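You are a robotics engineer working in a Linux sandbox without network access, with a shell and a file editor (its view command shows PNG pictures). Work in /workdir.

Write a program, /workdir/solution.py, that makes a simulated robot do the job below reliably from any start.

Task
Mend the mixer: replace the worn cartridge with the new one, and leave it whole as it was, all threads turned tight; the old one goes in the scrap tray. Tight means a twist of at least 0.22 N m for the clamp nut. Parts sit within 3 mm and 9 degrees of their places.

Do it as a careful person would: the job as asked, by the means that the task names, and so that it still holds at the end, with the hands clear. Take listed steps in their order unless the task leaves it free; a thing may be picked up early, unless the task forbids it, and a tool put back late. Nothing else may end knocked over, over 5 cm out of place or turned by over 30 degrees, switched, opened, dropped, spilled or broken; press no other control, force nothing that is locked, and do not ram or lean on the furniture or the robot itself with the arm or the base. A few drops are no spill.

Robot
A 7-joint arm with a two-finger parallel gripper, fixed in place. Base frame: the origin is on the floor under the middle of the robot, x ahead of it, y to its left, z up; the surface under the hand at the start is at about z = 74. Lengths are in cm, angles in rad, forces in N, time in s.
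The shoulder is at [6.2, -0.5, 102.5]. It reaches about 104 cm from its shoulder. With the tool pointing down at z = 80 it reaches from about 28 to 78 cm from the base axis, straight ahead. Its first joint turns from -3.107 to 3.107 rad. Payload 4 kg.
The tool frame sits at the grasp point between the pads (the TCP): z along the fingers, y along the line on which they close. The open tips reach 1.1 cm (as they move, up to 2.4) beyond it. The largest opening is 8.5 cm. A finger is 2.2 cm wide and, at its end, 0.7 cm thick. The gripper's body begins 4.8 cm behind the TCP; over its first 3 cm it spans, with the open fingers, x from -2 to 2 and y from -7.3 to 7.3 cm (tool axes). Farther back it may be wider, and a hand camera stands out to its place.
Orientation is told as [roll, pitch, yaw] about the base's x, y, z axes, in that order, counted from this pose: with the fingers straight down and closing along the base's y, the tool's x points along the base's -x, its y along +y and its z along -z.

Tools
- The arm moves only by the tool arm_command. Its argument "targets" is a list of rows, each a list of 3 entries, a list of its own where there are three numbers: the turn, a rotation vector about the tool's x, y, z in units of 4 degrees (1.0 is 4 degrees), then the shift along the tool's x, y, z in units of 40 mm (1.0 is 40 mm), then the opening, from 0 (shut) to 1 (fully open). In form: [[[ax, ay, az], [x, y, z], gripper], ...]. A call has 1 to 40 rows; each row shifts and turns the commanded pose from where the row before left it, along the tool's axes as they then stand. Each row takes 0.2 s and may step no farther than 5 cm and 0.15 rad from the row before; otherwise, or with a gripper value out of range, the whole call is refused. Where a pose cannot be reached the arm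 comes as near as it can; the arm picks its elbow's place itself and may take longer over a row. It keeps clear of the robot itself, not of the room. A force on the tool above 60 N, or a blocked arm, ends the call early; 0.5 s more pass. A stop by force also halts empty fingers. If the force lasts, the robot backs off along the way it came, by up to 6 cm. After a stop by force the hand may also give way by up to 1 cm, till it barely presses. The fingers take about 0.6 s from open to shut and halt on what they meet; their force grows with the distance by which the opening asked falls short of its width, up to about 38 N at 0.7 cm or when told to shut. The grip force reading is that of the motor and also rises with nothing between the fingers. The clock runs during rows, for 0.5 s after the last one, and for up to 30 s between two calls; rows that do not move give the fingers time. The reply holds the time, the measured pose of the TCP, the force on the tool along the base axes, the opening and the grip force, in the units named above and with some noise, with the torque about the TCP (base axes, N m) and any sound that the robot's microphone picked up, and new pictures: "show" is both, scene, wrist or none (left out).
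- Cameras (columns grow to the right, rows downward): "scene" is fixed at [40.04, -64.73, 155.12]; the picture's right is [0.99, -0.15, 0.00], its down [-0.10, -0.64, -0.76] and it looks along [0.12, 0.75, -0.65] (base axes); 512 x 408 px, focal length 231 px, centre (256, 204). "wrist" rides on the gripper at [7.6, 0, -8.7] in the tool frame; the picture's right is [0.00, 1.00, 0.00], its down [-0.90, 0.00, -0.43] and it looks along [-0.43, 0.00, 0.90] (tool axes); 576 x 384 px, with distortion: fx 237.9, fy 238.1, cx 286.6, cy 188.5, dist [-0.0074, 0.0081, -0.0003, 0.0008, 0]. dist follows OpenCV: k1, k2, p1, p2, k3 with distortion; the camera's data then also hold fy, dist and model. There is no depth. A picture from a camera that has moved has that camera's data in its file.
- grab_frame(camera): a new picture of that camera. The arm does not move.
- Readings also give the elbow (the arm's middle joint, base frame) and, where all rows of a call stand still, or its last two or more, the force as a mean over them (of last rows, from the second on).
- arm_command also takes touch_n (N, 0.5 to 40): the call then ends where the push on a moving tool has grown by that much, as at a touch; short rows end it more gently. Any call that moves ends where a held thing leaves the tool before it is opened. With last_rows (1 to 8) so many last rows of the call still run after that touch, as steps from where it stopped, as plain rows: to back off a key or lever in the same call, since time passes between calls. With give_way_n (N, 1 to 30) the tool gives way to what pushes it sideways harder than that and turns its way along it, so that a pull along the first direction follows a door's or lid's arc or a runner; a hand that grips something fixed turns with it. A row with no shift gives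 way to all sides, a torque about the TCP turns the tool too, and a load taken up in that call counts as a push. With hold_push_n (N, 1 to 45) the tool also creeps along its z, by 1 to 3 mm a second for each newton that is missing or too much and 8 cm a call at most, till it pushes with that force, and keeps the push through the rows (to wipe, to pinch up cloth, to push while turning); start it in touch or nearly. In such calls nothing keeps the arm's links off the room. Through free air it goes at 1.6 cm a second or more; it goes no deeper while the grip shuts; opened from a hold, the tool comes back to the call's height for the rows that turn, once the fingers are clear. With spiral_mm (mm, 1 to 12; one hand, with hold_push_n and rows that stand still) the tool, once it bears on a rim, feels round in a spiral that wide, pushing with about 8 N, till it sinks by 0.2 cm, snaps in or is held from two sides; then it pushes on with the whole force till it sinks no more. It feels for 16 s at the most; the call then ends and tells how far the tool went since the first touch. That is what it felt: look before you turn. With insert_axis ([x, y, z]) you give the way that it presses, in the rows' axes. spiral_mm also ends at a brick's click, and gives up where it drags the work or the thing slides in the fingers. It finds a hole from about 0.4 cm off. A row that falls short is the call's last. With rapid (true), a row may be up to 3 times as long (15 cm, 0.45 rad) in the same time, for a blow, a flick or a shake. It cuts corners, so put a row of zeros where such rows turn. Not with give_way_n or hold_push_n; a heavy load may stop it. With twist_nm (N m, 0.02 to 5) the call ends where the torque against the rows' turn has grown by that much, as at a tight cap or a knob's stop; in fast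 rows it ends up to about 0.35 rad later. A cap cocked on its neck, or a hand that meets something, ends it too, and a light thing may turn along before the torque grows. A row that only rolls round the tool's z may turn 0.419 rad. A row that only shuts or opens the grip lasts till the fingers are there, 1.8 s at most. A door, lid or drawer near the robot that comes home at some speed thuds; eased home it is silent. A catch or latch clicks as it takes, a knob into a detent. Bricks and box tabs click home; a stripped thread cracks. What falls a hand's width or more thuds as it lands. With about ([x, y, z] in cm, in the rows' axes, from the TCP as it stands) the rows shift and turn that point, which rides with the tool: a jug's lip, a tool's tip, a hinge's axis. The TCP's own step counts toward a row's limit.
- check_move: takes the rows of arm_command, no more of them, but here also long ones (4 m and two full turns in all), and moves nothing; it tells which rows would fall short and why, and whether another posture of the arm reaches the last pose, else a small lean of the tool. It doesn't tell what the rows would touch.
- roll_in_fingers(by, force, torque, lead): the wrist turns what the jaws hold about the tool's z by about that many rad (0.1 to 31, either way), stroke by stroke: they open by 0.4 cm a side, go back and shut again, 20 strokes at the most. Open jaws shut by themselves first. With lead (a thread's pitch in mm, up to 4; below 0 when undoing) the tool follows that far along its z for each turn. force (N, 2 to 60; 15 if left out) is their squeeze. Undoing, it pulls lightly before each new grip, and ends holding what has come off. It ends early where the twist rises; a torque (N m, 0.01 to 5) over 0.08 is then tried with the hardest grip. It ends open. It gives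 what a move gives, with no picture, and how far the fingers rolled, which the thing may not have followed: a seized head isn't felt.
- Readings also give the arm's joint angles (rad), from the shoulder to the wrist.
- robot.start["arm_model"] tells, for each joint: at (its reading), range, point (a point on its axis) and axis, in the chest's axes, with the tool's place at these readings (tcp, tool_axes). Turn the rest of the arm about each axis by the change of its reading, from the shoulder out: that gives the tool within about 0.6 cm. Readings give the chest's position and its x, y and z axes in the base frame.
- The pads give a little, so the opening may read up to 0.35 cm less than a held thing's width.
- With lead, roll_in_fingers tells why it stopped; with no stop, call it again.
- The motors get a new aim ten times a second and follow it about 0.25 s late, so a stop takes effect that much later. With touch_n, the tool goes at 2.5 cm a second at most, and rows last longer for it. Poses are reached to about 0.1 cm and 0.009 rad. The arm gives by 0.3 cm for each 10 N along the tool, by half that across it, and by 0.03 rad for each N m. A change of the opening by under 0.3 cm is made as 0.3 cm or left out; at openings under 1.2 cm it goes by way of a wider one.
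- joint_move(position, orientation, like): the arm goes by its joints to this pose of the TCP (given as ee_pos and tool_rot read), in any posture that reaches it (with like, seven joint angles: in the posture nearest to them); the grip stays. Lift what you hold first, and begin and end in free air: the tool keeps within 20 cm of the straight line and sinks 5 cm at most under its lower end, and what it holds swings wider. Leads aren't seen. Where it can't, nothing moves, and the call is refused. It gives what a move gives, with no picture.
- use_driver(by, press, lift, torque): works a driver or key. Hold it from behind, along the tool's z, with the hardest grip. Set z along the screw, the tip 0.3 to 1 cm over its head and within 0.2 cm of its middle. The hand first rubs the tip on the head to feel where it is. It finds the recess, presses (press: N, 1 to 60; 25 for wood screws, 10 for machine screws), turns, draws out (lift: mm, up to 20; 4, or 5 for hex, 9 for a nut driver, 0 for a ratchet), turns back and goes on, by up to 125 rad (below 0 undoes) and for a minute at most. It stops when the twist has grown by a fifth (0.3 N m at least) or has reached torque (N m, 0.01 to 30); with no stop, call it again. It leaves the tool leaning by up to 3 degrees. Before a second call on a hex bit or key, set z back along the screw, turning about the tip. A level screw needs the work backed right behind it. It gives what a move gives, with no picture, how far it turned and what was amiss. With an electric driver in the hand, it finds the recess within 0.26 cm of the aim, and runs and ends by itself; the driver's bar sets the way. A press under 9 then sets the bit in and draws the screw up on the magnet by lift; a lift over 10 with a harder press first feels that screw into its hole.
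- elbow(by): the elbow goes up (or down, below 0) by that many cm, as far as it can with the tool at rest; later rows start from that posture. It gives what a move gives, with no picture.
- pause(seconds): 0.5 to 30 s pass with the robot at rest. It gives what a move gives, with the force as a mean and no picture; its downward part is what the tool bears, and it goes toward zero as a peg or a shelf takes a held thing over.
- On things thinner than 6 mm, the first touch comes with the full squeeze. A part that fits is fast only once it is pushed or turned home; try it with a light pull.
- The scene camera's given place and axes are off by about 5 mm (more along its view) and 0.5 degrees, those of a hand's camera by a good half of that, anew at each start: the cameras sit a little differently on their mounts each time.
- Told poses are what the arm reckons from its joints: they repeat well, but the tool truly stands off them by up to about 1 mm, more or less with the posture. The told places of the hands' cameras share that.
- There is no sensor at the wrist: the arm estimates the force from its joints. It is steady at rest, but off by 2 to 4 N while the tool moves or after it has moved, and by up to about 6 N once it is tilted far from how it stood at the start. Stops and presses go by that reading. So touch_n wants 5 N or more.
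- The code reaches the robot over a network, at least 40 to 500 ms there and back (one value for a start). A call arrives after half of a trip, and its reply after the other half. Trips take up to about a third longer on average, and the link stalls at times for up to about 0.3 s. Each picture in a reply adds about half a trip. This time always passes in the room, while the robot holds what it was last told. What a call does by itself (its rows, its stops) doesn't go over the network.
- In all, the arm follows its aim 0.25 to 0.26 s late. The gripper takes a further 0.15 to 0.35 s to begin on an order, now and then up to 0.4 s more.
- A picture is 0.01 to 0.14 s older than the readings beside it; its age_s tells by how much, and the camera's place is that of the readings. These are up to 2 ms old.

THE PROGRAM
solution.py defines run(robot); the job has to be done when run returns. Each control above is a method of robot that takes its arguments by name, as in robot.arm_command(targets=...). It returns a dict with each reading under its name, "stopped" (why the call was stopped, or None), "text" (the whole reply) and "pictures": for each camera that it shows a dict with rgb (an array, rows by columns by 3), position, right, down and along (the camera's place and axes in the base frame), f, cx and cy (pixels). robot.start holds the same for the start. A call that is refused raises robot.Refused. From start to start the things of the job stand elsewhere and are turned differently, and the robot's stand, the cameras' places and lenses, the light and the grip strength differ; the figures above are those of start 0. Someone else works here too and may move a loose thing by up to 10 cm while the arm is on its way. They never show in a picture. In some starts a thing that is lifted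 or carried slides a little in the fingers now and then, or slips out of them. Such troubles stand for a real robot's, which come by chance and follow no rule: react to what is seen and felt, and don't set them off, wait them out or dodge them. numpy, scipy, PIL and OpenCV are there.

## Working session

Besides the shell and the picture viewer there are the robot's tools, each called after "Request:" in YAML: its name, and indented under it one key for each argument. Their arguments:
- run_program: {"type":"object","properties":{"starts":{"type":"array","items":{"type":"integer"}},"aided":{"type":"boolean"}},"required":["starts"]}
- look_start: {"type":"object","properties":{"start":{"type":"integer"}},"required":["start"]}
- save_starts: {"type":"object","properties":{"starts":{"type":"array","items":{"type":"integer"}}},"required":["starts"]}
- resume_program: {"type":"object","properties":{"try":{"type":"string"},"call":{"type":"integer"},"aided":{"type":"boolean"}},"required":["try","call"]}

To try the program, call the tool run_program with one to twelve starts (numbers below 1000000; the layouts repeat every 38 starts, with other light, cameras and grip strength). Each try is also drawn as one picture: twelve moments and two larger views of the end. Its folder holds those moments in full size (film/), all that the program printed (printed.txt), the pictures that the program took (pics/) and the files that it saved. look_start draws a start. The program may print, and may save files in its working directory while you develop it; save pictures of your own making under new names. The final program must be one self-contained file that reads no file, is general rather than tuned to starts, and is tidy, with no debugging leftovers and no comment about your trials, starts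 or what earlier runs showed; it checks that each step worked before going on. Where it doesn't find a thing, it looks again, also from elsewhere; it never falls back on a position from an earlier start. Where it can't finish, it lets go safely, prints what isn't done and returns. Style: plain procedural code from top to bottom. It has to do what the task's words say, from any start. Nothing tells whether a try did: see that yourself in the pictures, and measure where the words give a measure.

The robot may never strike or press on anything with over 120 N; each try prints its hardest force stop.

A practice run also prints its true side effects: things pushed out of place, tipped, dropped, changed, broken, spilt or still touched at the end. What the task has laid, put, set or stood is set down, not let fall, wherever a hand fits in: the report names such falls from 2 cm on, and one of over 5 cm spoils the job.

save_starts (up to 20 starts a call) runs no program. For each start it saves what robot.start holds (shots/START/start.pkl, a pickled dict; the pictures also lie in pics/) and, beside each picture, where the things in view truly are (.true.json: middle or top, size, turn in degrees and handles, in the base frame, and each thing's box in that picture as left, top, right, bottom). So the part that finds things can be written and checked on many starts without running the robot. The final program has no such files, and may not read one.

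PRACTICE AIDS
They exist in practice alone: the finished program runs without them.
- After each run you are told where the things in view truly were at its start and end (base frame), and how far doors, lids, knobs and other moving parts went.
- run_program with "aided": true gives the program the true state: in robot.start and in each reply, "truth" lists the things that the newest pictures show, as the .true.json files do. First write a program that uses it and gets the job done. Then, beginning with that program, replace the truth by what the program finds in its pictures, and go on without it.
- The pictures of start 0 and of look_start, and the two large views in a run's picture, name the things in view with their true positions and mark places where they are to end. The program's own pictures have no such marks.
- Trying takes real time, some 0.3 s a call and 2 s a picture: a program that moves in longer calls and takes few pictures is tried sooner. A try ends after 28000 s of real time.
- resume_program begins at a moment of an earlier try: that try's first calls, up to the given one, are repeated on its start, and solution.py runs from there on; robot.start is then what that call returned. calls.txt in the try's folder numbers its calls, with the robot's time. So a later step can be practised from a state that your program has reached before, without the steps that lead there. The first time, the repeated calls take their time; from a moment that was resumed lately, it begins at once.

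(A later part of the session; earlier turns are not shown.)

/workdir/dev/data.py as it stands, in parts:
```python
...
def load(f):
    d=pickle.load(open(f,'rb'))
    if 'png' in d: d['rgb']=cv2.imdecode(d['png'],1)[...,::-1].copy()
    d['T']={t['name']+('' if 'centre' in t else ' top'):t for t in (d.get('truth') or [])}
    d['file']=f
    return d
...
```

```bash
cd /workdir && sed -n 840,1240p solution.py
```

```text
    return view


def look_from(name, place, height, yaw, pitch=0.0):
    """Looks from over a place, or from as near to it as reach and room allow."""
    tool, heights = within_reach(hand_at([place[0], place[1], TABLE + height], yaw, pitch)), height_map()
    while reach_of(tool[:3, 3]) > 40 and clearance(tool, hand_points(6), heights) < 0.5:
        tool = shifted(tool, -level(bearing(place)))
    travel(tool, 8.5)
    return look(name)


def identify(views, name, place, axis):
    """How a part lies that is near a place in the views: its way, its pose and the merit of the fit.

    A part that was laid on its side with its axis along `axis` is taken not to have swapped ends.
    """
    part, sights = PARTS[name], []
    for way, guide in product(part.rests, views):
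        headings, pose = heading(state.mixer) + turns(1 if way.spins == 12 else 36), rigid(shift=place)
        for radius, cell in ((7, 0.25), (1, 0.1)):
            poses = resting(part.shape, way.up, (*pose[:2, 3], ground_under(apply(pose, way.centre))), headings)
            _, pose = match(guide, part.shape, [pose for pose in poses if pose[:2, 2] @ axis > -0.6], radius, cell)
        share, pose = fit(views, part.shape, pose, ON_TABLE, slide=9 * under_spout(name, pose))
        colour = np.mean([max(0, match(view, part.shape, [pose], 0.1, 0.1)[0]) for view in views])
        sights.append(SimpleNamespace(way=way, pose=pose, merit=share * np.sqrt(colour), views=views))
    return max(sights, key=attrgetter('merit'))


def inspect(name, place, axis):
    """Looks at a place from straight above and from one side, and again if the part is off the middle."""
    for _ in range(3):
        out = bearing(place)
        side = 1.5 * np.sign(out - bearing(state.mixer[:3, 3]))
        views = [look_from(name, place - 7.6 * level(out), TRAVEL, out + np.pi),
                 look_from(name, place, TRAVEL, out + np.pi + side)]
        sight = identify(views, name, place, axis)
        middle = middle_of(name, sight.pose)
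        if sight.merit < 0.1 or norm((middle - place)[:2]) < 3:
            break
        place = middle
    return sight


def likely_places(name, last):
    """Where a part was last, the patches of its colour in one wide view after another, and under the spout."""
    if last is not None:
        yield middle_of(name, last)
    grid = table_grid(state.mixer[:3, 3], MAP_HALF, MAP_CELL)
    for swing, out in ((0, 50), (0, 36), (-0.45, 50), (0.45, 50), (0, 62), (-0.8, 40), (0.8, 40)):
        toward = bearing(state.mixer[:3, 3]) + swing
        view = look_from(name, SHOULDER + out * level(toward), 34, toward + np.pi, 0.2)
        count, _, sizes, middles = cv2.connectedComponentsWithStats(
            np.uint8(map_colours(view) == PARTS[name].shape[0][0]))
        for patch in sorted(range(1, count), key=lambda patch: -sizes[patch, 4])[:3]:
            place = grid[round(middles[patch, 1]), round(middles[patch, 0])]
            if sizes[patch, 4] * MAP_CELL ** 2 > 3 and 22 < reach_of(place) < 90:
                yield place + (eye_of(view) - place) * 1.5 / (eye_of(view) - place)[2]
    yield apply(state.mixer, (-9.5, 0, 0))


def find(name):
    """Looks for a part on the table until it shows plainly; gives the best sight of it, or None."""
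    last, tried, best = state.poses.pop(name, None), [], SimpleNamespace(merit=0)
    for place in likely_places(name, last):
        if all(norm((place - other)[:2]) > 3 for other in tried):
            tried.append(place)
            sight = inspect(name, place, np.zeros(2) if last is None else last[:2, 2])
            best = max(best, sight, key=attrgetter('merit'))
            if best.merit > 0.5:
                break
    if best.merit < 0.3:
        return None
    state.poses[name] = best.pose
    return best


def survey_mixer(shape, stations):
    """Fits the mixer's pose and the camera's place on its mount to views from several sides."""
    views = []
    for turn, height, back in stations:
        yaw = bearing(state.mixer[:3, 3]) + np.pi + turn
        move(within_reach(hand_at(state.mixer[:3, 3] + back * level(yaw) + height * UP, yaw)))
        views.append(snap())
    _, pose = fit(views, shape, state.mixer, ON_TABLE, slide=7, calibrate=True)
    share, state.mixer = fit(views, shape, pose, ON_TABLE, calibrate=True)
    return share, views


def find_mixer():
    """Looks for the mixer's base plate from high up, beginning where the first pictures show the red tray."""
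    pictures = state.robot.start['pictures']
    firsts = [prepared(pictures['scene'], fingers=False), prepared(pictures['wrist'])]
    disc = drum((5.7, 0), (5.7, 1))
    _, tray = max((match(view, [(RED, disc)], [rigid(shift=(40, 0, TABLE))], 110, 1) for view in firsts),
                  key=itemgetter(0))
    for swing in (0.2, -0.3, 0.7, -0.8, 1.2):
        perch(bearing(tray[:3, 3]) + swing)
        views = [snap()]
        score, pose = match(views[0], [(SLATE, disc)], [rigid(shift=(*eye_of(views[0])[:2], TABLE))], 45, 0.5)
        for height, least in ((30, 0.1), (22, 0.15)):
            toward, out = bearing(pose[:3, 3]), reach_of(pose[:3, 3])
            if score > least and 35 < out < 80:
                move(hand_at([*(SHOULDER + min(out - 7.6, 62) * level(toward))[:2], TABLE + height], toward + np.pi))
                views.append(snap())
                score, pose = match(views[-1], MIXER, resting(MIXER, UP, pose[:3, 3], turns(72)), 7, 0.25)
        if score < 0.25 or len(views) < 3:
            continue
        state.mixer = pose
        share, near = survey_mixer(MIXER, [(0, 20, 7.6), (1.6, 20, 7.6), (1.6, 19, 0), (0, 19, 0),
                                           (-1.6, 19, 0), (-1.6, 20, 7.6)])
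        if share > 0.25:
            state.bare = np.zeros(map_colours(views[0]).shape, bool)
            for view in views + near:
                note_bare(view)
            return True
        state.camera = np.eye(4)
    raise Setback('the mixer is not in sight')


# ---------------------------------------------------------------- handling the parts

def pick_up(name, sight, choice):
    """Grips a part on the table as planned, after one more look from close by."""
    shape, tool, pose = PARTS[name].shape, choice.tool, choice.pose
    travel(tool, clearing(choice.width))
    move(shifted(tool, 7 * UP), step=0.5, touch_n=10)
    view = snap()
    share, _ = fit([view], shape, pose, ON_TABLE)
    if share < 0.45 * sight.merit:
        raise Setback(f'the {name} is no longer where it was')
    _, better = fit(sight.views + [view], shape, pose, ON_TABLE)
    grasp(name, better @ inv(pose) @ tool, better, choice.width, choice.goal[2, :3])


def put_down(goal):
    """Sets the load down in a pose, if a last look shows that the place is still as it was."""
    load = state.load
    shape, tool = PARTS[load.name].shape, goal @ inv(load.held)
    footprint = np.zeros(state.bare.shape, np.uint8)
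    fill(footprint, cells(apply(goal, corners_of(shape))), 1)
    near = distances(footprint == 0) * MAP_CELL < 2.5
    height = carrying_height(tool)
    travel(upright(tool, height), height=height)
    if tray_margin(goal[:3, 3]) > 0:
        before = state.poses['scrap tray']
        _, now = match(look('scrap tray'), TRAY, [before], 12)
        if norm((now - before)[:3, 3]) > 1.5:
            raise Setback('the scrap tray has been moved')
    elif np.sum(near & ~np.isin(map_colours(look('')), (GREEN, UNSEEN))) * MAP_CELL ** 2 > 4:
        state.bare[near] = False
        raise Setback(f'something lies where the {load.name} was to go')
    move(aloft(tool, height))
    high = lower(tool, beyond=0.8)
    if high > 2.5 and abs(high - load.met) > 0.3:       # the same height at two places is a load that hangs low
        state.bare[near], load.met = False, high
        raise Setback(f'the {load.name} meets something on the way down')
    state.poses[load.name] = goal
    let_go(load.width)
    move(drawn_back(state.aim), step=0.5, touch_n=12)


def park(goals=None):
    """Puts the load on one of these goals, or else wherever the table has room."""
    load = state.load
    for choice in (goals or [], on_table(load.name, load.up)):
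        cost, goal = best_goal(choice, load.held, hand_points(load.width), height_map())
        if cost < np.inf:
            return put_down(goal)
    raise Setback(f'there is no room for the {load.name}')


def sweep(path, opening):
    """Comes down at the start of a path, slides gently to its end, and comes back with the fingers shut."""
    travel(path[0], opening)
    if lower(path[0]) < 0.5:
        move(path[-1], step=0.3, touch_n=10)
        state.opening = 0
        stay(2)
        move(path[0], step=0.3, touch_n=15)


def make_room(name, sight):
    """Takes a part to where the hand has room for it; failing that, draws or pushes it out along the table."""
    way, pose = sight.way, sight.pose
    if choice := plan_shift(name, way, pose):
        pick_up(name, sight, choice)
        put_down(choice.goal)
    elif path := first_clear(name, draws(name, way, pose), way.width):
        sweep(path, clearing(way.width))
        let_go(way.width)
    elif path := first_clear(name, pushes(name, pose), 0):
        sweep(path, 0)
    else:
        raise Setback(f'the hand cannot get at the {name}')


def roll_nut(angle, **options):
    return note(state.robot.roll_in_fingers(by=angle, force=30, lead=float(np.sign(angle)) * NUT_PITCH_MM, **options))


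def run_nut(direction):
    """Rolls the nut along its thread until the roll stops; gives why it has, and how far the fingers rolled."""
    rolled = 0
    for _ in range(4):
        stopped = roll_nut(30 * direction, torque=NUT_TORQUE)
        rolled += state.reading['fingers rolled']
        if stopped:
            break
    return stopped or '', rolled


def unscrew(tight):
    """Breaks the gripped nut loose, runs it up its thread and grips it again."""
    load, state.load = state.load, None
    if tight:
        roll_nut(-3)
    run_nut(-1)
    stay(2)
    state.load = load


def take_off(name):
    """Takes a part off the mixer. The arm pulls harder with the hand leaning, which is used on a part that sticks."""
    way, high, nut = PARTS[name].rests[0], state.mounted.pop(name), name == 'clamp nut'
    pose, lean = shifted(seat_of(name), high * UP), 0.6 if name in state.stuck and not nut else 0
    tool = hand_at(apply(pose, way.centre) + 0.8 * lean * UP, heading(state.mixer) + np.pi, lean)
    tool = drawn_back(tool, way.depth)
    travel(tool, clearing(way.width))
    grasp(name, tool, pose, way.width, UP)
    if nut:
        unscrew(tight=high < 0.5)
    if move(aloft(state.aim), step=0.25, touch_n=12 if nut else 40):
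        state.stuck.add(name)
        let_go(way.width)
        raise Setback(f'the {name} has not come off')


def feel_top(name, push=0):
    """Feels for a part on the mixer with the fingertips, and presses it if asked; gives how high it sits."""
    part = PARTS[name]
    tool = hand_at(seat_of(name)[:3, 3] + (part.top + fingertips(part.straddle)) * UP, heading(state.mixer) + np.pi)
    travel(tool, part.straddle)
    stay(4)
    if lower(tool, beyond=0.6) < 0.8 and push:
        stay(8, hold_push_n=push)
    high = height_over(tool)
    move(aloft(state.aim), step=1)
    return high


def check_seat(name, push=0):
    """Feels whether a part is on the mixer; if it is, notes how far it is from home."""
    high = feel_top(name, push)
    if high > -0.25:
        state.mounted[name] = high if high > 0.25 else 0


def mount(name):
    """Puts the part that is in the hand into its place in the mixer."""
    part, load = PARTS[name], state.load
    tool = seat_of(name) @ inv(load.held)
    travel(tool)
    high = lower(tool, beyond=0.6)
    if high > part.entry + 0.3:
        stay(10, hold_push_n=10, spiral_mm=4)
    if height_over(tool) > part.entry + 0.3:
        raise Setback(f'the {name} does not go in')
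    if name == 'new cartridge':
        stay(15, hold_push_n=35)
    if name == 'clamp nut':
        state.load = None
        stopped, rolled = run_nut(1)
        let_go(load.width)
        if 'torque asked for' not in stopped or rolled < 12:
            raise Setback('the clamp nut has not run down tight')
    let_go(load.width)
    move(aloft(state.aim), step=1)
    check_seat(name, part.push)
    if state.mounted.get(name) != 0:
        raise Setback(f'the {name} does not sit in its place')


# ---------------------------------------------------------------- the job
# Each step gives True when it is done, and may be called again after it has done a part of its work.

def lay_out(name):
    """Has a part lying on the table or in the tray, off the mixer if it is there; gives how it lies."""
    unwind()
    if name in state.handled - {*state.mounted, *state.poses}:
        check_seat(name)                # a part that is lost may have stayed on the mixer
    if name in state.mounted:
        take_off(name)
        park(in_tray(name, UP) if name == 'worn cartridge' else None)
    sight = find(name)
    if not sight:
        raise Setback(f'the {name} is not in sight')
    return sight


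def scrap(name):
    """Takes a part to the scrap tray; it is done when it is seen wholly within the tray's walls."""
    lay_out('scrap tray')
    sight = lay_out(name)
    if tray_margin(apply(sight.pose, corners_of(PARTS[name].shape))) > 0:
        return True
    if choice := plan_onward(name, sight.way, sight.pose):
        pick_up(name, sight, choice)
        put_down(choice.goal)
    else:
        make_room(name, sight)
    return False


def install(name):
    """Fits a part into the mixer, after standing it up or making room round it where that is needed."""
    sight = lay_out(name)
    choice = plan_onward(name, sight.way, sight.pose)
    if not choice:
        make_room(name, sight)
        return False
    pick_up(name, sight, choice)
    if sight.way.then is not None:
        put_down(choice.goal)
        return False
    mount(name)
    return True


def gauge_height():
    """Feels the top of the whole mixer, to learn by how much the heights that the arm tells are off."""
    high = feel_top('lever', push=8)
    if abs(high) > 0.6:
        raise Setback('the top of the mixer is not felt where it is seen')
    state.sag = high
    note(state.robot.pause(seconds=0.5))
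    return True


def measure_opened_mixer():
    """Measures the mixer's axis more finely, on the nut and the stem, once they show."""
    travel(hand_at(state.mixer[:3, 3], heading(state.mixer) + np.pi), 8.5)
    share, _ = survey_mixer(OPENED_MIXER, [(0, 18, 7.6), (0, 17, 0), (1.6, 17, 0), (1.6, 18, 7.6), (2.4, 17, 0),
                                           (0, 19, 0), (-1.6, 17, 0), (-1.6, 18, 7.6), (-2.4, 17, 0)])
    return share > 0.3


def persist(step, *names):
    """Calls a step until it is done; whatever is still in the hand after a setback is put down first."""
    for _ in range(16):
        try:
            if state.load:
                park()
            if step(*names):
                return True
        except (Setback, state.robot.Refused) as setback:
            print(f'Setback: {setback}.')
    return False


def withdraw():
    """Sets down what is still held, and takes the hand up and away."""
    if state.load:
        set_down(state.load.width)
    toward = bearing(state.aim[:3, 3])
    travel(hand_at([*(SHOULDER + 42 * level(toward))[:2], TABLE + 32], toward + np.pi), 8.5)


def run(robot):
    stack = ['lever', 'trim dome', 'limit ring', 'clamp nut', 'worn cartridge']
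    state.robot, state.opening, state.load = robot, 8.5, None
    state.camera = np.eye(4)                    # how the hand camera sits off its given place
    state.sag = 0.0                             # how much lower the tool is than the arm tells
    state.poses = {}                            # where the loose things on the table are
    state.mounted = dict.fromkeys(stack, 0)     # how high over its seat each part on the mixer sits
    state.handled = set(stack)                  # the parts that can have got onto the mixer
    state.stuck = set()                         # the parts that have resisted a pull
    state.failed = []                           # the grips that have not worked
    note(robot.start)
    steps = [('find the mixer', find_mixer),
             ('gauge its height', gauge_height),
             ('find the scrap tray', lay_out, 'scrap tray'),
             ('find the new cartridge', lay_out, 'new cartridge'),
             ('take off the lever', lay_out, 'lever'),
             ('take off the trim dome', lay_out, 'trim dome'),
             ('measure the opened mixer', measure_opened_mixer),
             ('take off the limit ring', lay_out, 'limit ring'),
             ('unscrew the clamp nut', lay_out, 'clamp nut'),
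             ('scrap the worn cartridge', scrap, 'worn cartridge'),
             ('fit the new cartridge', install, 'new cartridge'),
             ('screw the clamp nut tight', install, 'clamp nut'),
             ('fit the limit ring', install, 'limit ring'),
             ('fit the trim dome', install, 'trim dome'),
             ('fit the lever', install, 'lever')]
    while steps and persist(*steps[0][1:]):
        steps.pop(0)
    try:
        withdraw()
    except (Setback, robot.Refused) as setback:
        print(f'The hand may not be clear: {setback}.')
    print(f'Not done: {", ".join(step[0] for step in steps)}.' if steps else 'The mixer is mended.')
```

View /workdir/runs/050_start8001/film.png

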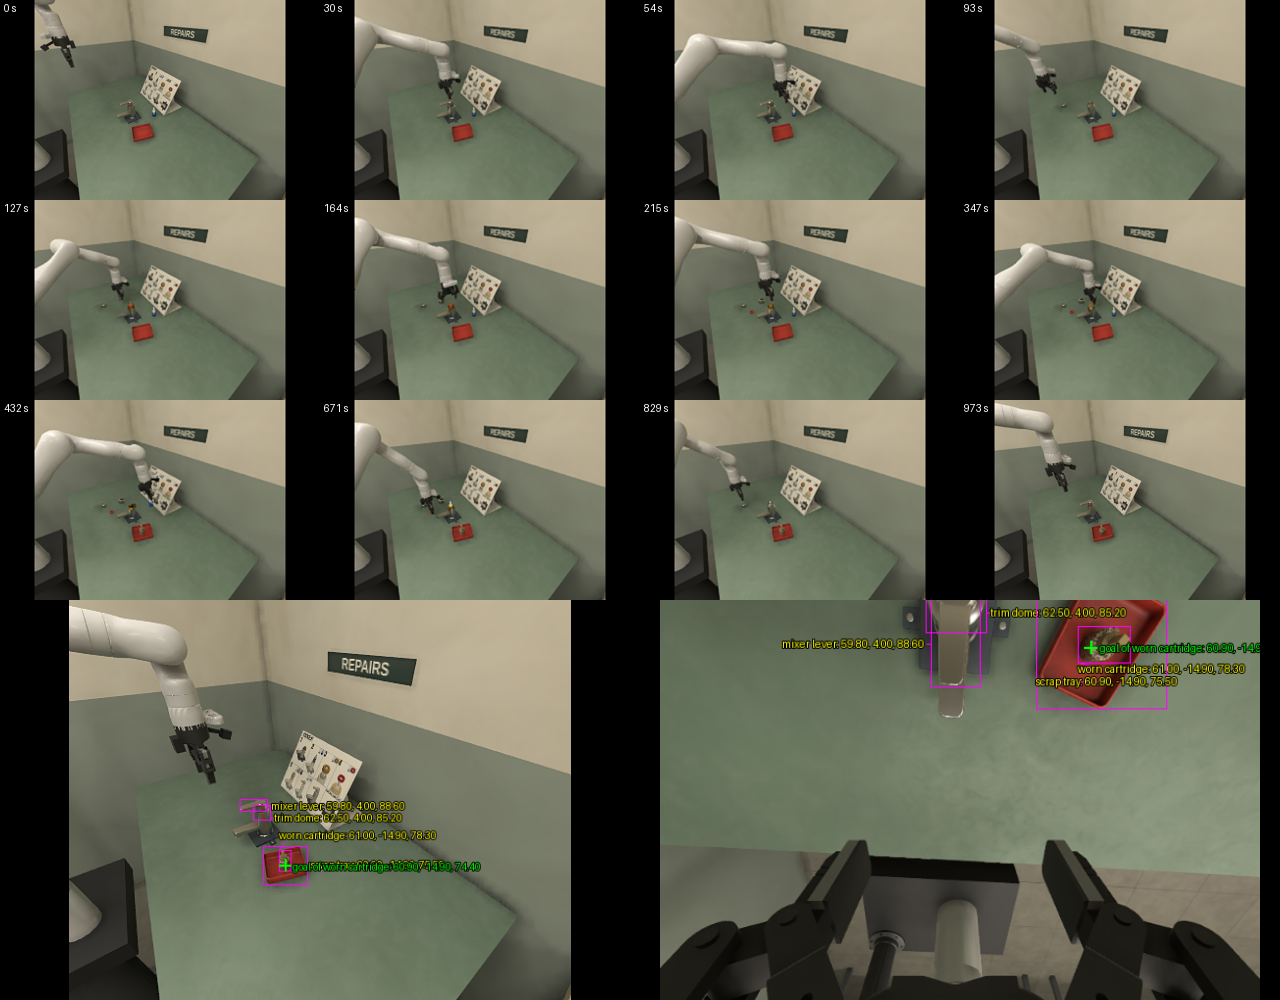

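Request:
run_program:
  starts: [8012,8013,8014,8015,8016,8017,8018,8019,8020,8021,8022,8023]

```text
start 8012: the program ran to its end; ended at 759 s after 272 calls; force stops 0; side effects: none; picture: runs/051_start8012/film.png
truly, at the start (base frame, cm): new cartridge middle [61.8, -19.6, 77.9], turned -106.0 degrees; mixer lever middle [59.7, -1.0, 88.6], turned -90.0 degrees; trim dome middle [62.5, -1.0, 85.2], turned -90.0 degrees; scrap tray top [60.5, -31.0, 74.4], turned -90.0 degrees; scrap tray middle [60.5, -31.0, 75.5], turned -90.0 degrees
truly, at the end (base frame, cm): mixer lever middle [59.8, -1.0, 88.6], turned -90.0 degrees; trim dome middle [62.5, -1.0, 85.2], turned -90.0 degrees; worn cartridge middle [60.3, -30.9, 78.3], turned -120.0 degrees; scrap tray top [60.5, -31.0, 74.4], turned -90.0 degrees
Setback: the limit ring has slipped.
The mixer is mended.

start 8013: the program ran to its end; ended at 785 s after 284 calls; force stops 0; side effects: none; picture: runs/051_start8013/film.png
truly, at the start (base frame, cm): new cartridge middle [76.3, 8.4, 77.9], turned -145.0 degrees; mixer lever middle [64.7, 4.0, 88.6], turned -90.0 degrees; trim dome middle [67.5, 4.0, 85.2], turned -90.0 degrees; scrap tray top [71.7, -14.0, 74.4], turned -93.0 degrees
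truly, at the end (base frame, cm): mixer lever middle [64.8, 4.0, 88.6], turned -90.0 degrees; trim dome middle [67.5, 4.0, 85.2], turned -90.0 degrees; worn cartridge middle [71.8, -13.9, 78.3], turned -90.0 degrees; scrap tray top [71.7, -14.0, 74.4], turned -93.0 degrees; scrap tray middle [71.7, -14.0, 75.5], turned -93.0 degrees
The mixer is mended.

start 8014: the program ran to its end; ended at 836 s after 268 calls; force stops 0; side effects: none; picture: runs/051_start8014/film.png
truly, at the start (base frame, cm): new cartridge middle [71.2, -9.6, 77.9], turned 136.0 degrees; mixer lever middle [69.7, 9.0, 88.6], turned -90.0 degrees; trim dome middle [72.5, 9.0, 85.2], turned -90.0 degrees; scrap tray top [70.5, -21.0, 74.4], turned -90.0 degrees
truly, at the end (base frame, cm): mixer lever middle [69.8, 9.1, 88.6], turned -90.0 degrees; trim dome middle [72.5, 9.0, 85.2], turned -90.0 degrees; worn cartridge middle [70.6, -21.0, 78.3], turned -120.0 degrees; scrap tray top [70.5, -21.0, 74.4], turned -90.0 degrees
The mixer is mended.

start 8015: the program ran to its end; ended at 1104 s after 451 calls; force stops 0; side effects: none; picture: runs/051_start8015/film.png
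truly, at the start (base frame, cm): new cartridge middle [78.4, -9.8, 77.9], turned -162.0 degrees; mixer lever middle [69.7, -1.0, 88.6], turned -90.0 degrees; trim dome middle [72.5, -1.0, 85.2], turned -90.0 degrees; scrap tray top [64.7, -23.5, 74.4], turned 154.0 degrees
truly, at the end (base frame, cm): mixer lever middle [69.8, -1.0, 88.6], turned -90.0 degrees; trim dome middle [72.5, -1.0, 85.2], turned -99.0 degrees; worn cartridge middle [64.8, -23.4, 78.3], turned -60.0 degrees; scrap tray top [64.7, -23.5, 74.4], turned 154.0 degrees; scrap tray middle [64.7, -23.5, 75.5], turned 154.0 degrees
Setback: the trim dome has slipped.
Setback: the trim dome has slipped.
The mixer is mended.

start 8016: the program ran to its end; ended at 794 s after 266 calls; force stops 0; side effects: none; picture: runs/051_start8016/film.png
truly, at the start (base frame, cm): new cartridge middle [49.1, -1.7, 77.9], turned -147.0 degrees; mixer lever middle [59.7, 9.0, 88.6], turned -90.0 degrees; trim dome middle [62.5, 9.0, 85.2], turned -90.0 degrees; scrap tray top [53.1, -15.2, 74.4], turned -53.0 degrees; scrap tray middle [53.1, -15.2, 75.5], turned -53.0 degrees
truly, at the end (base frame, cm): mixer lever middle [59.8, 9.0, 88.6], turned -90.0 degrees; trim dome middle [62.5, 9.0, 85.2], turned -90.0 degrees; worn cartridge middle [53.2, -15.2, 78.3], turned -90.0 degrees; scrap tray top [53.1, -15.2, 74.4], turned -53.0 degrees; scrap tray middle [53.1, -15.2, 75.5], turned -53.0 degrees
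The mixer is mended.

start 8017: the program ran to its end; ended at 788 s after 268 calls; force stops 0; side effects: none; picture: runs/051_start8017/film.png
truly, at the start (base frame, cm): new cartridge middle [72.2, -10.1, 77.9], turned 9.0 degrees; mixer lever middle [64.7, 4.0, 88.6], turned -90.0 degrees; trim dome middle [67.5, 4.0, 85.2], turned -90.0 degrees; scrap tray top [65.5, -26.0, 74.4], turned -90.0 degrees
truly, at the end (base frame, cm): mixer lever middle [64.8, 4.1, 88.6], turned -91.0 degrees; trim dome middle [67.5, 4.0, 85.2], turned -90.0 degrees; worn cartridge middle [65.4, -26.2, 78.3], turned -120.0 degrees; scrap tray top [65.5, -26.0, 74.4], turned -90.0 degrees
The mixer is mended.

start 8018: the program ran to its end; ended at 855 s after 282 calls; force stops 0; side effects: none; picture: runs/051_start8018/film.png
truly, at the start (base frame, cm): new cartridge middle [70.8, -4.4, 77.9], turned -120.0 degrees; mixer lever middle [64.7, 14.0, 88.6], turned -90.0 degrees; trim dome middle [67.5, 14.0, 85.2], turned -90.0 degrees; scrap tray top [58.0, -7.5, 74.4], turned 24.0 degrees; scrap tray middle [58.0, -7.5, 75.5], turned 24.0 degrees
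truly, at the end (base frame, cm): mixer lever middle [64.8, 14.0, 88.6], turned -90.0 degrees; trim dome middle [67.5, 14.0, 85.2], turned -90.0 degrees; worn cartridge middle [58.1, -7.6, 78.3], turned -120.0 degrees; scrap tray top [58.0, -7.5, 74.4], turned 24.0 degrees; scrap tray middle [58.0, -7.5, 75.5], turned 24.0 degrees
Setback: the fingers have missed the limit ring.
The mixer is mended.

start 8019: the program ran to its end; ended at 903 s after 294 calls; force stops 0; side effects: none; picture: runs/051_start8019/film.png
truly, at the start (base frame, cm): new cartridge middle [60.5, -3.7, 77.9], turned -151.0 degrees; mixer lever middle [64.7, 9.0, 88.6], turned -90.0 degrees; trim dome middle [67.5, 9.0, 85.2], turned -90.0 degrees; scrap tray top [65.5, -21.0, 74.4], turned -90.0 degrees
truly, at the end (base frame, cm): mixer lever middle [64.8, 9.0, 88.6], turned -90.0 degrees; trim dome middle [67.5, 9.0, 85.2], turned -90.0 degrees; worn cartridge middle [65.5, -21.1, 78.3], turned -120.0 degrees; scrap tray top [65.5, -21.0, 74.4], turned -90.0 degrees; scrap tray middle [65.5, -21.0, 75.5], turned -90.0 degrees
Setback: the worn cartridge has slipped.
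The mixer is mended.

start 8020: the program ran to its end; ended at 930 s after 327 calls; force stops 0; side effects: none; picture: runs/051_start8020/film.png
truly, at the start (base frame, cm): new cartridge middle [62.3, -11.0, 77.9], turned -17.0 degrees; mixer lever middle [64.7, 9.0, 88.6], turned -90.0 degrees; trim dome middle [67.5, 9.0, 85.2], turned -90.0 degrees; scrap tray top [65.5, -21.0, 74.4], turned -90.0 degrees
truly, at the end (base frame, cm): mixer lever middle [64.8, 9.1, 88.6], turned -90.0 degrees; trim dome middle [67.5, 9.0, 85.2], turned -90.0 degrees; worn cartridge middle [65.4, -21.2, 78.3], turned -119.0 degrees; scrap tray top [65.5, -21.1, 74.4], turned -89.0 degrees
Setback: the new cartridge has slipped.
Setback: the new cartridge has slipped.
The mixer is mended.

start 8021: the program ran to its end; ended at 907 s after 284 calls; force stops 0; side effects: none; picture: runs/051_start8021/film.png
truly, at the start (base frame, cm): new cartridge middle [51.7, 2.5, 77.9], turned 108.0 degrees; mixer lever middle [59.7, 9.0, 88.6], turned -90.0 degrees; trim dome middle [62.5, 9.0, 85.2], turned -90.0 degrees; scrap tray top [60.5, -21.0, 74.4], turned -90.0 degrees
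truly, at the end (base frame, cm): mixer lever middle [59.8, 9.1, 88.6], turned -90.0 degrees; trim dome middle [62.5, 9.0, 85.2], turned -90.0 degrees; worn cartridge middle [60.5, -21.0, 78.3], turned -120.0 degrees; scrap tray top [60.5, -21.0, 74.4], turned -90.0 degrees; scrap tray middle [60.5, -21.0, 75.5], turned -90.0 degrees; mixer leaflet middle [85.7, 13.4, 87.3], turned -74.0 degrees
Setback: the fingers have missed the lever.
The mixer is mended.

start 8022: the program ran to its end; ended at 774 s after 266 calls; force stops 0; side effects: none; picture: runs/051_start8022/film.png
truly, at the start (base frame, cm): new cartridge middle [54.3, -20.7, 77.9], turned 83.0 degrees; mixer lever middle [59.7, 4.0, 88.6], turned -90.0 degrees; trim dome middle [62.5, 4.0, 85.2], turned -90.0 degrees; scrap tray top [69.4, -12.3, 74.4], turned 177.0 degrees
truly, at the end (base frame, cm): mixer lever middle [59.8, 4.0, 88.6], turned -90.0 degrees; trim dome middle [62.5, 4.0, 85.2], turned -90.0 degrees; worn cartridge middle [69.7, -12.4, 78.3], turned -150.0 degrees; scrap tray top [69.4, -12.3, 74.4], turned 177.0 degrees; scrap tray middle [69.4, -12.3, 75.5], turned 177.0 degrees
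The mixer is mended.

start 8023: the program ran to its end; ended at 1023 s after 402 calls; force stops 0; side effects: none; picture: runs/051_start8023/film.png
truly, at the start (base frame, cm): new cartridge middle [64.3, 2.6, 77.9], turned 164.0 degrees; mixer lever middle [59.7, 19.0, 88.6], turned -90.0 degrees; trim dome middle [62.5, 19.0, 85.2], turned -90.0 degrees; scrap tray top [52.6, 0.2, 74.4], turned 97.0 degrees
truly, at the end (base frame, cm): new cartridge middle [62.7, 19.0, 84.9], turned -90.0 degrees; mixer lever middle [43.7, 53.3, 75.2], turned -144.0 degrees; trim dome middle [62.5, 19.0, 85.2], turned -94.0 degrees; worn cartridge middle [52.7, 0.2, 78.3], turned -90.0 degrees; scrap tray top [52.6, 0.2, 74.4], turned 97.0 degrees
Setback: the lever has slipped.
Setback: something lies where the lever was to go.
Setback: something lies where the lever was to go.
Setback: something lies where the lever was to go.
Setback: something lies where the lever was to go.
Setback: something lies where the lever was to go.
Setback: something lies where the lever was to go.
Setback: something lies where the lever was to go.
Setback: something lies where the lever was to go.
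Setback: something lies where the lever was to go.
Setback: something lies where the lever was to go.
Setback: something lies where the lever was to go.
Setback: something lies where the lever was to go.
Setback: something lies where the lever was to go.
Setback: something lies where the lever was to go.
Setback: something lies where the lever was to go.
Not done: fit the lever.
```

View /workdir/runs/051_start8023/film.png

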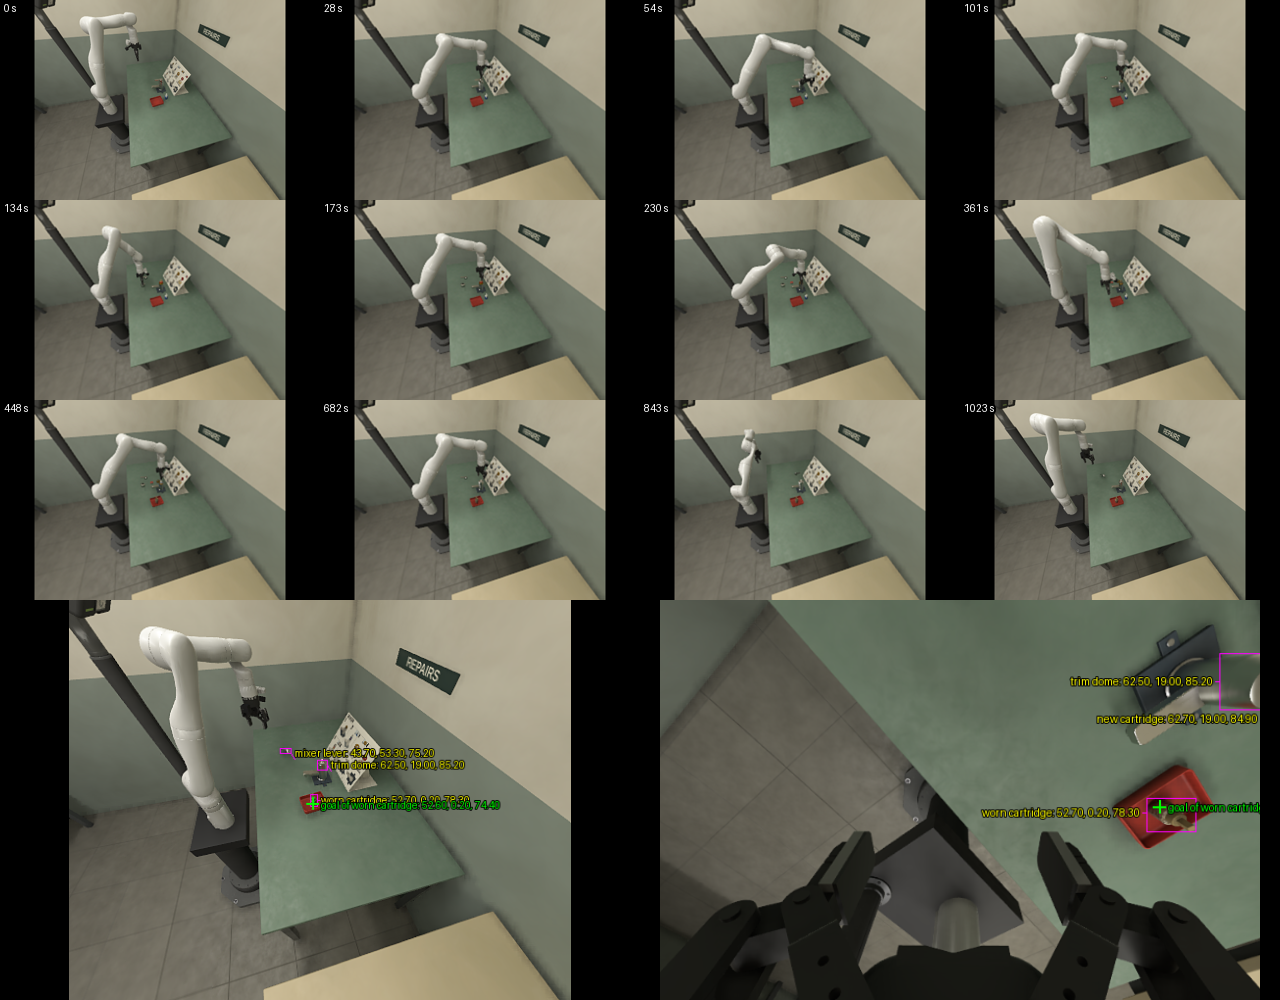

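```bash
cd /workdir && sed -n 240,402p runs/051_start8023/calls.txt | cut -c1-200; ls runs/051_start8023/pics | tail -40
```

```text
240 684.2 s arm_command
241 688.6 s arm_command
242 691.6 s arm_command
243 692.6 s arm_command
244 694.1 s arm_command
245 697.5 s arm_command
246 697.5 s grab_frame
247 700.5 s arm_command
248 700.5 s grab_frame
249 708.1 s arm_command
250 713.4 s arm_command
251 713.5 s grab_frame
252 715.5 s arm_command
253 719.5 s arm_command
254 721.3 s arm_command
255 723.7 s arm_command
256 727.3 s pause
257 730.1 s arm_command
258 731.4 s arm_command
259 733.8 s arm_command
260 735.0 s arm_command
261 736.7 s arm_command
262 736.8 s grab_frame
263 739.0 s arm_command
264 739.1 s grab_frame
265 742.1 s arm_command
266 742.1 s grab_frame
267 748.8 s arm_command
268 748.9 s grab_frame
269 751.7 s arm_command
270 751.8 s grab_frame
271 757.8 s arm_command
272 757.9 s grab_frame
273 760.7 s arm_command
274 760.8 s grab_frame
275 766.4 s arm_command
276 766.4 s grab_frame
277 769.2 s arm_command
278 769.3 s grab_frame
279 775.3 s arm_command
280 775.4 s grab_frame
281 778.9 s arm_command
282 779.0 s grab_frame
283 781.8 s arm_command
284 781.9 s grab_frame
285 787.0 s arm_command
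286 787.1 s grab_frame
287 790.2 s arm_command
288 790.2 s grab_frame
289 799.0 s arm_command
290 799.1 s grab_frame
291 801.5 s arm_command
292 801.6 s grab_frame
293 804.5 s arm_command
294 804.6 s grab_frame
295 810.0 s arm_command
296 810.1 s grab_frame
297 812.9 s arm_command
298 813.1 s grab_frame
299 819.5 s arm_command
300 819.6 s grab_frame
301 822.8 s arm_command
302 822.9 s grab_frame
303 825.8 s arm_command
304 825.9 s grab_frame
305 831.6 s arm_command
306 831.6 s grab_frame
307 834.5 s arm_command
308 834.5 s grab_frame
309 839.8 s arm_command
310 839.9 s grab_frame
311 842.7 s arm_command
312 842.8 s grab_frame
313 850.5 s arm_command
314 850.6 s grab_frame
315 853.2 s arm_command
316 853.3 s grab_frame
317 856.1 s arm_command
318 856.2 s grab_frame
319 861.9 s arm_command
320 861.9 s grab_frame
321 865.5 s arm_command
322 865.6 s grab_frame
323 872.7 s arm_command
324 872.8 s grab_frame
325 877.8 s arm_command
326 877.8 s grab_frame
327 880.5 s arm_command
328 880.5 s grab_frame
329 883.4 s arm_command
330 883.4 s grab_frame
331 889.1 s arm_command
332 889.2 s grab_frame
333 892.0 s arm_command
334 892.1 s grab_frame
335 897.5 s arm_command
336 897.6 s grab_frame
337 900.4 s arm_command
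338 900.5 s grab_frame
339 907.0 s arm_command
340 907.1 s grab_frame
341 909.9 s arm_command
342 910.0 s grab_frame
343 915.5 s arm_command
344 915.6 s grab_frame
345 918.5 s arm_command
346 918.5 s grab_frame
347 924.9 s arm_command
348 925.0 s grab_frame
349 927.8 s arm_command
350 927.9 s grab_frame
351 933.4 s arm_command
352 933.5 s grab_frame
353 936.3 s arm_command
354 936.4 s grab_frame
355 941.8 s arm_command
356 941.9 s grab_frame
357 944.7 s arm_command
358 944.8 s grab_frame
359 950.5 s arm_command
360 954.7 s arm_command
361 954.7 s grab_frame
362 956.8 s arm_command
363 960.8 s arm_command
364 962.8 s arm_command
365 963.9 s arm_command
366 966.8 s arm_command
367 966.9 s grab_frame
368 969.0 s arm_command
369 971.1 s arm_command
370 971.2 s grab_frame
371 973.5 s arm_command
372 973.5 s grab_frame
373 975.8 s arm_command
374 975.9 s grab_frame
375 980.3 s arm_command
376 980.4 s grab_frame
377 986.5 s arm_command
378 986.6 s grab_frame
379 988.8 s arm_command
380 988.9 s grab_frame
381 990.8 s arm_command
382 990.8 s grab_frame
383 992.7 s arm_command
384 992.8 s grab_frame
385 995.0 s arm_command
386 995.1 s grab_frame
387 997.6 s arm_command
388 997.7 s grab_frame
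389 1000.1 s arm_command
390 1000.2 s grab_frame
391 1002.7 s arm_command
392 1002.7 s grab_frame
393 1005.0 s arm_command
394 1005.1 s grab_frame
395 1007.5 s arm_command
396 1007.6 s grab_frame
397 1014.4 s arm_command
398 1015.6 s arm_command
399 1016.9 s arm_command
400 1018.2 s arm_command
401 1020.4 s arm_command
402 1023.0 s arm_command
397_wrist.json
397_wrist.png
400_wrist.json
400_wrist.png
402_wrist.json
402_wrist.png
404_wrist.json
404_wrist.png
407_wrist.json
407_wrist.png
413_wrist.json
413_wrist.png
416_wrist.json
416_wrist.png
418_wrist.json
418_wrist.png
420_wrist.json
420_wrist.png
422_wrist.json
422_wrist.png
425_wrist.json
425_wrist.png
427_wrist.json
427_wrist.png
429_wrist.json
429_wrist.png
431_wrist.json
431_wrist.png
433_wrist.json
433_wrist.png
435_wrist.json
435_wrist.png
437_wrist.json
437_wrist.png
439_wrist.json
439_wrist.png
441_wrist.json
441_wrist.png
443_wrist.json
443_wrist.png
```

```bash
cd /workdir && ls dev; ls runs/051_start8023/pics/*.png | wc -l; python - <<'E'
import glob,json,cv2,numpy as np
fs=sorted(glob.glob('runs/051_start8023/pics/*_wrist.png'))
fs=fs[-70:]
for f in fs:
    j=json.load(open(f[:-3]+'json'))
    print(f[-13:], np.round(j['position'],1), np.round(j['along'],2))
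def sheet(fs,out,cols=5,s=0.5):
    ims=[]
    for f in fs:
        im=cv2.resize(cv2.imread(f),None,fx=s,fy=s,interpolation=cv2.INTER_AREA)
        cv2.putText(im,f[-13:-10],(3,14),0,0.5,(0,255,255),1)
        ims.append(im)
    while len(ims)%cols: ims.append(ims[0]*0)
    cv2.imwrite(out,np.vstack([np.hstack(ims[i:i+cols]) for i in range(0,len(ims),cols)]))
sheet(fs[:30],'/tmp/a.png'); sheet(fs[-20:],'/tmp/b.png')
E
```

```text
L
a1.py
arm1.py
cls.py
d1.py
d2.py
data.py
e1.py
e10.py
e2.py
e3.py
e4.py
e5.py
e6.py
e7.py
e8.py
e9.py
ed.py
falls.py
felt.py
geo1.py
geo2.py
geo3.py
hooks.py
ident.py
lay.png
lay.py
lever.py
lever_report.py
lib.py
m1.py
mc.py
mc2.py
mc3.py
mc3.sh
merits.py
mounts.pkl
off.py
plan1.py
plan2.py
round_parts.png
solution_final_034.py
src_019
src_024
src_028
src_029
src_031
src_032
src_034
src_041
src_042
src_050
t1.py
t2.py
tile.py
v0.py
v1.py
x_drop.py
x_near.py
x_reset.py
x_slip.py
x_under.py
x_wedge.py
yaw.py
123
265_wrist.png [ 36.9  37.1 102.2] [ 0.26 -0.34 -0.9 ]
268_wrist.png [48.1 35.  92.1] [-0.37 -0.22 -0.9 ]
286_wrist.png [ 47.3  46.1 102.3] [-0.29 -0.32 -0.9 ]
288_wrist.png [ 41.8  51.5 102.2] [ 0.3  -0.31 -0.9 ]
291_wrist.png [55.3 46.2 92.6] [-0.43  0.   -0.9 ]
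303_wrist.png [ 59.   17.9 118. ] [-0.23 -0.07 -0.97]
305_wrist.png [ 77.5   7.4 102.2] [-0.43 -0.04 -0.9 ]
307_wrist.png [ 75.2  -0.5 102.2] [-0.07  0.42 -0.9 ]
309_wrist.png [ 63.   50.  102.1] [-0.32 -0.28 -0.9 ]
311_wrist.png [ 52.7  51.  102.1] [ 0.26 -0.34 -0.9 ]
314_wrist.png [ 73.1  35.5 102.1] [-0.38 -0.19 -0.9 ]
316_wrist.png [ 63.2  39.  102.1] [ 0.18 -0.39 -0.9 ]
318_wrist.png [ 69.8  40.6 102.2] [-0.36 -0.23 -0.9 ]
320_wrist.png [ 59.8  43.2 102.2] [ 0.2  -0.37 -0.9 ]
322_wrist.png [ 45.8  13.6 118.1] [-0.23 -0.08 -0.97]
324_wrist.png [ 16.2  46.  102.1] [-0.09 -0.42 -0.9 ]
326_wrist.png [  7.4  41.2 102.2] [ 0.42 -0.12 -0.9 ]
328_wrist.png [ 14.4  46.3 102.1] [-0.08 -0.42 -0.9 ]
330_wrist.png [  9.8  63.8 102.2] [ 0.42 -0.1  -0.9 ]
333_wrist.png [ 61.7  -6.9 117.9] [-0.24  0.03 -0.97]
335_wrist.png [ 75.6  12.  102.2] [-0.42 -0.07 -0.9 ]
337_wrist.png [ 75.    4.  102.2] [-0.1   0.42 -0.9 ]
339_wrist.png [ 75.7   6.8 102.2] [-0.42 -0.04 -0.9 ]
341_wrist.png [ 75.   -1.1 102.1] [-0.07  0.43 -0.9 ]
343_wrist.png [ 46.1  39.2 118.2] [-0.17 -0.16 -0.97]
345_wrist.png [ 12.4  58.7 102.3] [-0.04 -0.43 -0.9 ]
347_wrist.png [  5.9  68.8 102.2] [ 0.42 -0.07 -0.9 ]
349_wrist.png [ 17.3  74.6 102.3] [-0.07 -0.42 -0.9 ]
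351_wrist.png [  8.6  68.8 102.2] [ 0.42 -0.09 -0.9 ]
353_wrist.png [ 17.8  73.  102.2] [-0.07 -0.42 -0.9 ]
356_wrist.png [  9.2  68.6 102.1] [ 0.42 -0.09 -0.9 ]
358_wrist.png [ 70.5  21.8 118.2] [-0.23 -0.08 -0.97]
360_wrist.png [ 81.9  -1.  102.2] [-0.43  0.01 -0.91]
362_wrist.png [ 74.8  -8.7 102.3] [-0.02  0.43 -0.9 ]
364_wrist.png [ 81.9   5.7 102.2] [-0.43 -0.03 -0.9 ]
366_wrist.png [ 75.   -2.7 102.1] [-0.06  0.43 -0.9 ]
368_wrist.png [ 47.  -20.8 118.2] [-0.22  0.11 -0.97]
370_wrist.png [ 26.   41.5 118.1] [-0.1  -0.22 -0.97]
372_wrist.png [ 10.   65.9 102.2] [-0.03 -0.43 -0.9 ]
374_wrist.png [  1.8  56.6 102.3] [ 0.42 -0.05 -0.9 ]
377_wrist.png [ 16.   66.4 102.2] [-0.06 -0.43 -0.9 ]
379_wrist.png [  8.6  67.8 102.2] [ 0.42 -0.09 -0.9 ]
381_wrist.png [ 17.7  72.2 102.4] [-0.07 -0.42 -0.91]
383_wrist.png [  9.5  68.8 102.2] [ 0.42 -0.09 -0.9 ]
385_wrist.png [ 18.8  28.1 102.2] [-0.17 -0.39 -0.9 ]
387_wrist.png [ 11.9  31.6 102.1] [ 0.38 -0.2  -0.9 ]
389_wrist.png [ 18.3  24.  102.2] [-0.19 -0.38 -0.91]
391_wrist.png [ 11.8  27.8 102.2] [ 0.37 -0.22 -0.9 ]
393_wrist.png [ 72.5  30.1 102. ] [-0.4  -0.18 -0.9 ]
395_wrist.png [ 65.6  35.2 102.2] [ 0.15 -0.4  -0.9 ]
397_wrist.png [ 73.1  22.6 102.3] [-0.4  -0.14 -0.9 ]
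400_wrist.png [ 68.6  29.3 102.2] [ 0.11 -0.41 -0.9 ]
402_wrist.png [ 53.   19.1 102.2] [-0.39 -0.16 -0.91]
404_wrist.png [ 50.6  26.4 102.2] [ 0.13 -0.41 -0.9 ]
407_wrist.png [68.2 52.8 94.8] [-0.21 -0.1  -0.97]
413_wrist.png [47.1 52.  89.6] [ 0.21 -0.38 -0.9 ]
416_wrist.png [ 28.7  37.1 102.2] [ 0.43  0.   -0.9 ]
418_wrist.png [ 35.   57.9 102.1] [ 0.22 -0.37 -0.9 ]
420_wrist.png [ 44.1  37.  102.1] [ 0.21 -0.38 -0.9 ]
422_wrist.png [ 62.4  39.7 102.1] [-0.37  0.22 -0.9 ]
425_wrist.png [ 28.7  37.  102.1] [ 0.43  0.   -0.9 ]
427_wrist.png [ 38.1  57.8 102.2] [ 0.21 -0.37 -0.9 ]
429_wrist.png [ 23.6  46.3 102.2] [ 0.37 -0.21 -0.9 ]
431_wrist.png [ 41.   57.9 102. ] [ 0.22 -0.38 -0.9 ]
433_wrist.png [ 28.8  40.  102.2] [ 0.43  0.   -0.9 ]
435_wrist.png [ 41.1  57.8 102.1] [ 0.22 -0.37 -0.9 ]
437_wrist.png [ 28.8  40.  102.3] [ 0.42 -0.   -0.91]
439_wrist.png [ 41.   57.8 102.2] [ 0.22 -0.37 -0.9 ]
441_wrist.png [ 28.8  40.1 102.2] [ 0.43 -0.   -0.9 ]
443_wrist.png [ 41.1  57.8 102.2] [ 0.21 -0.37 -0.91]
```

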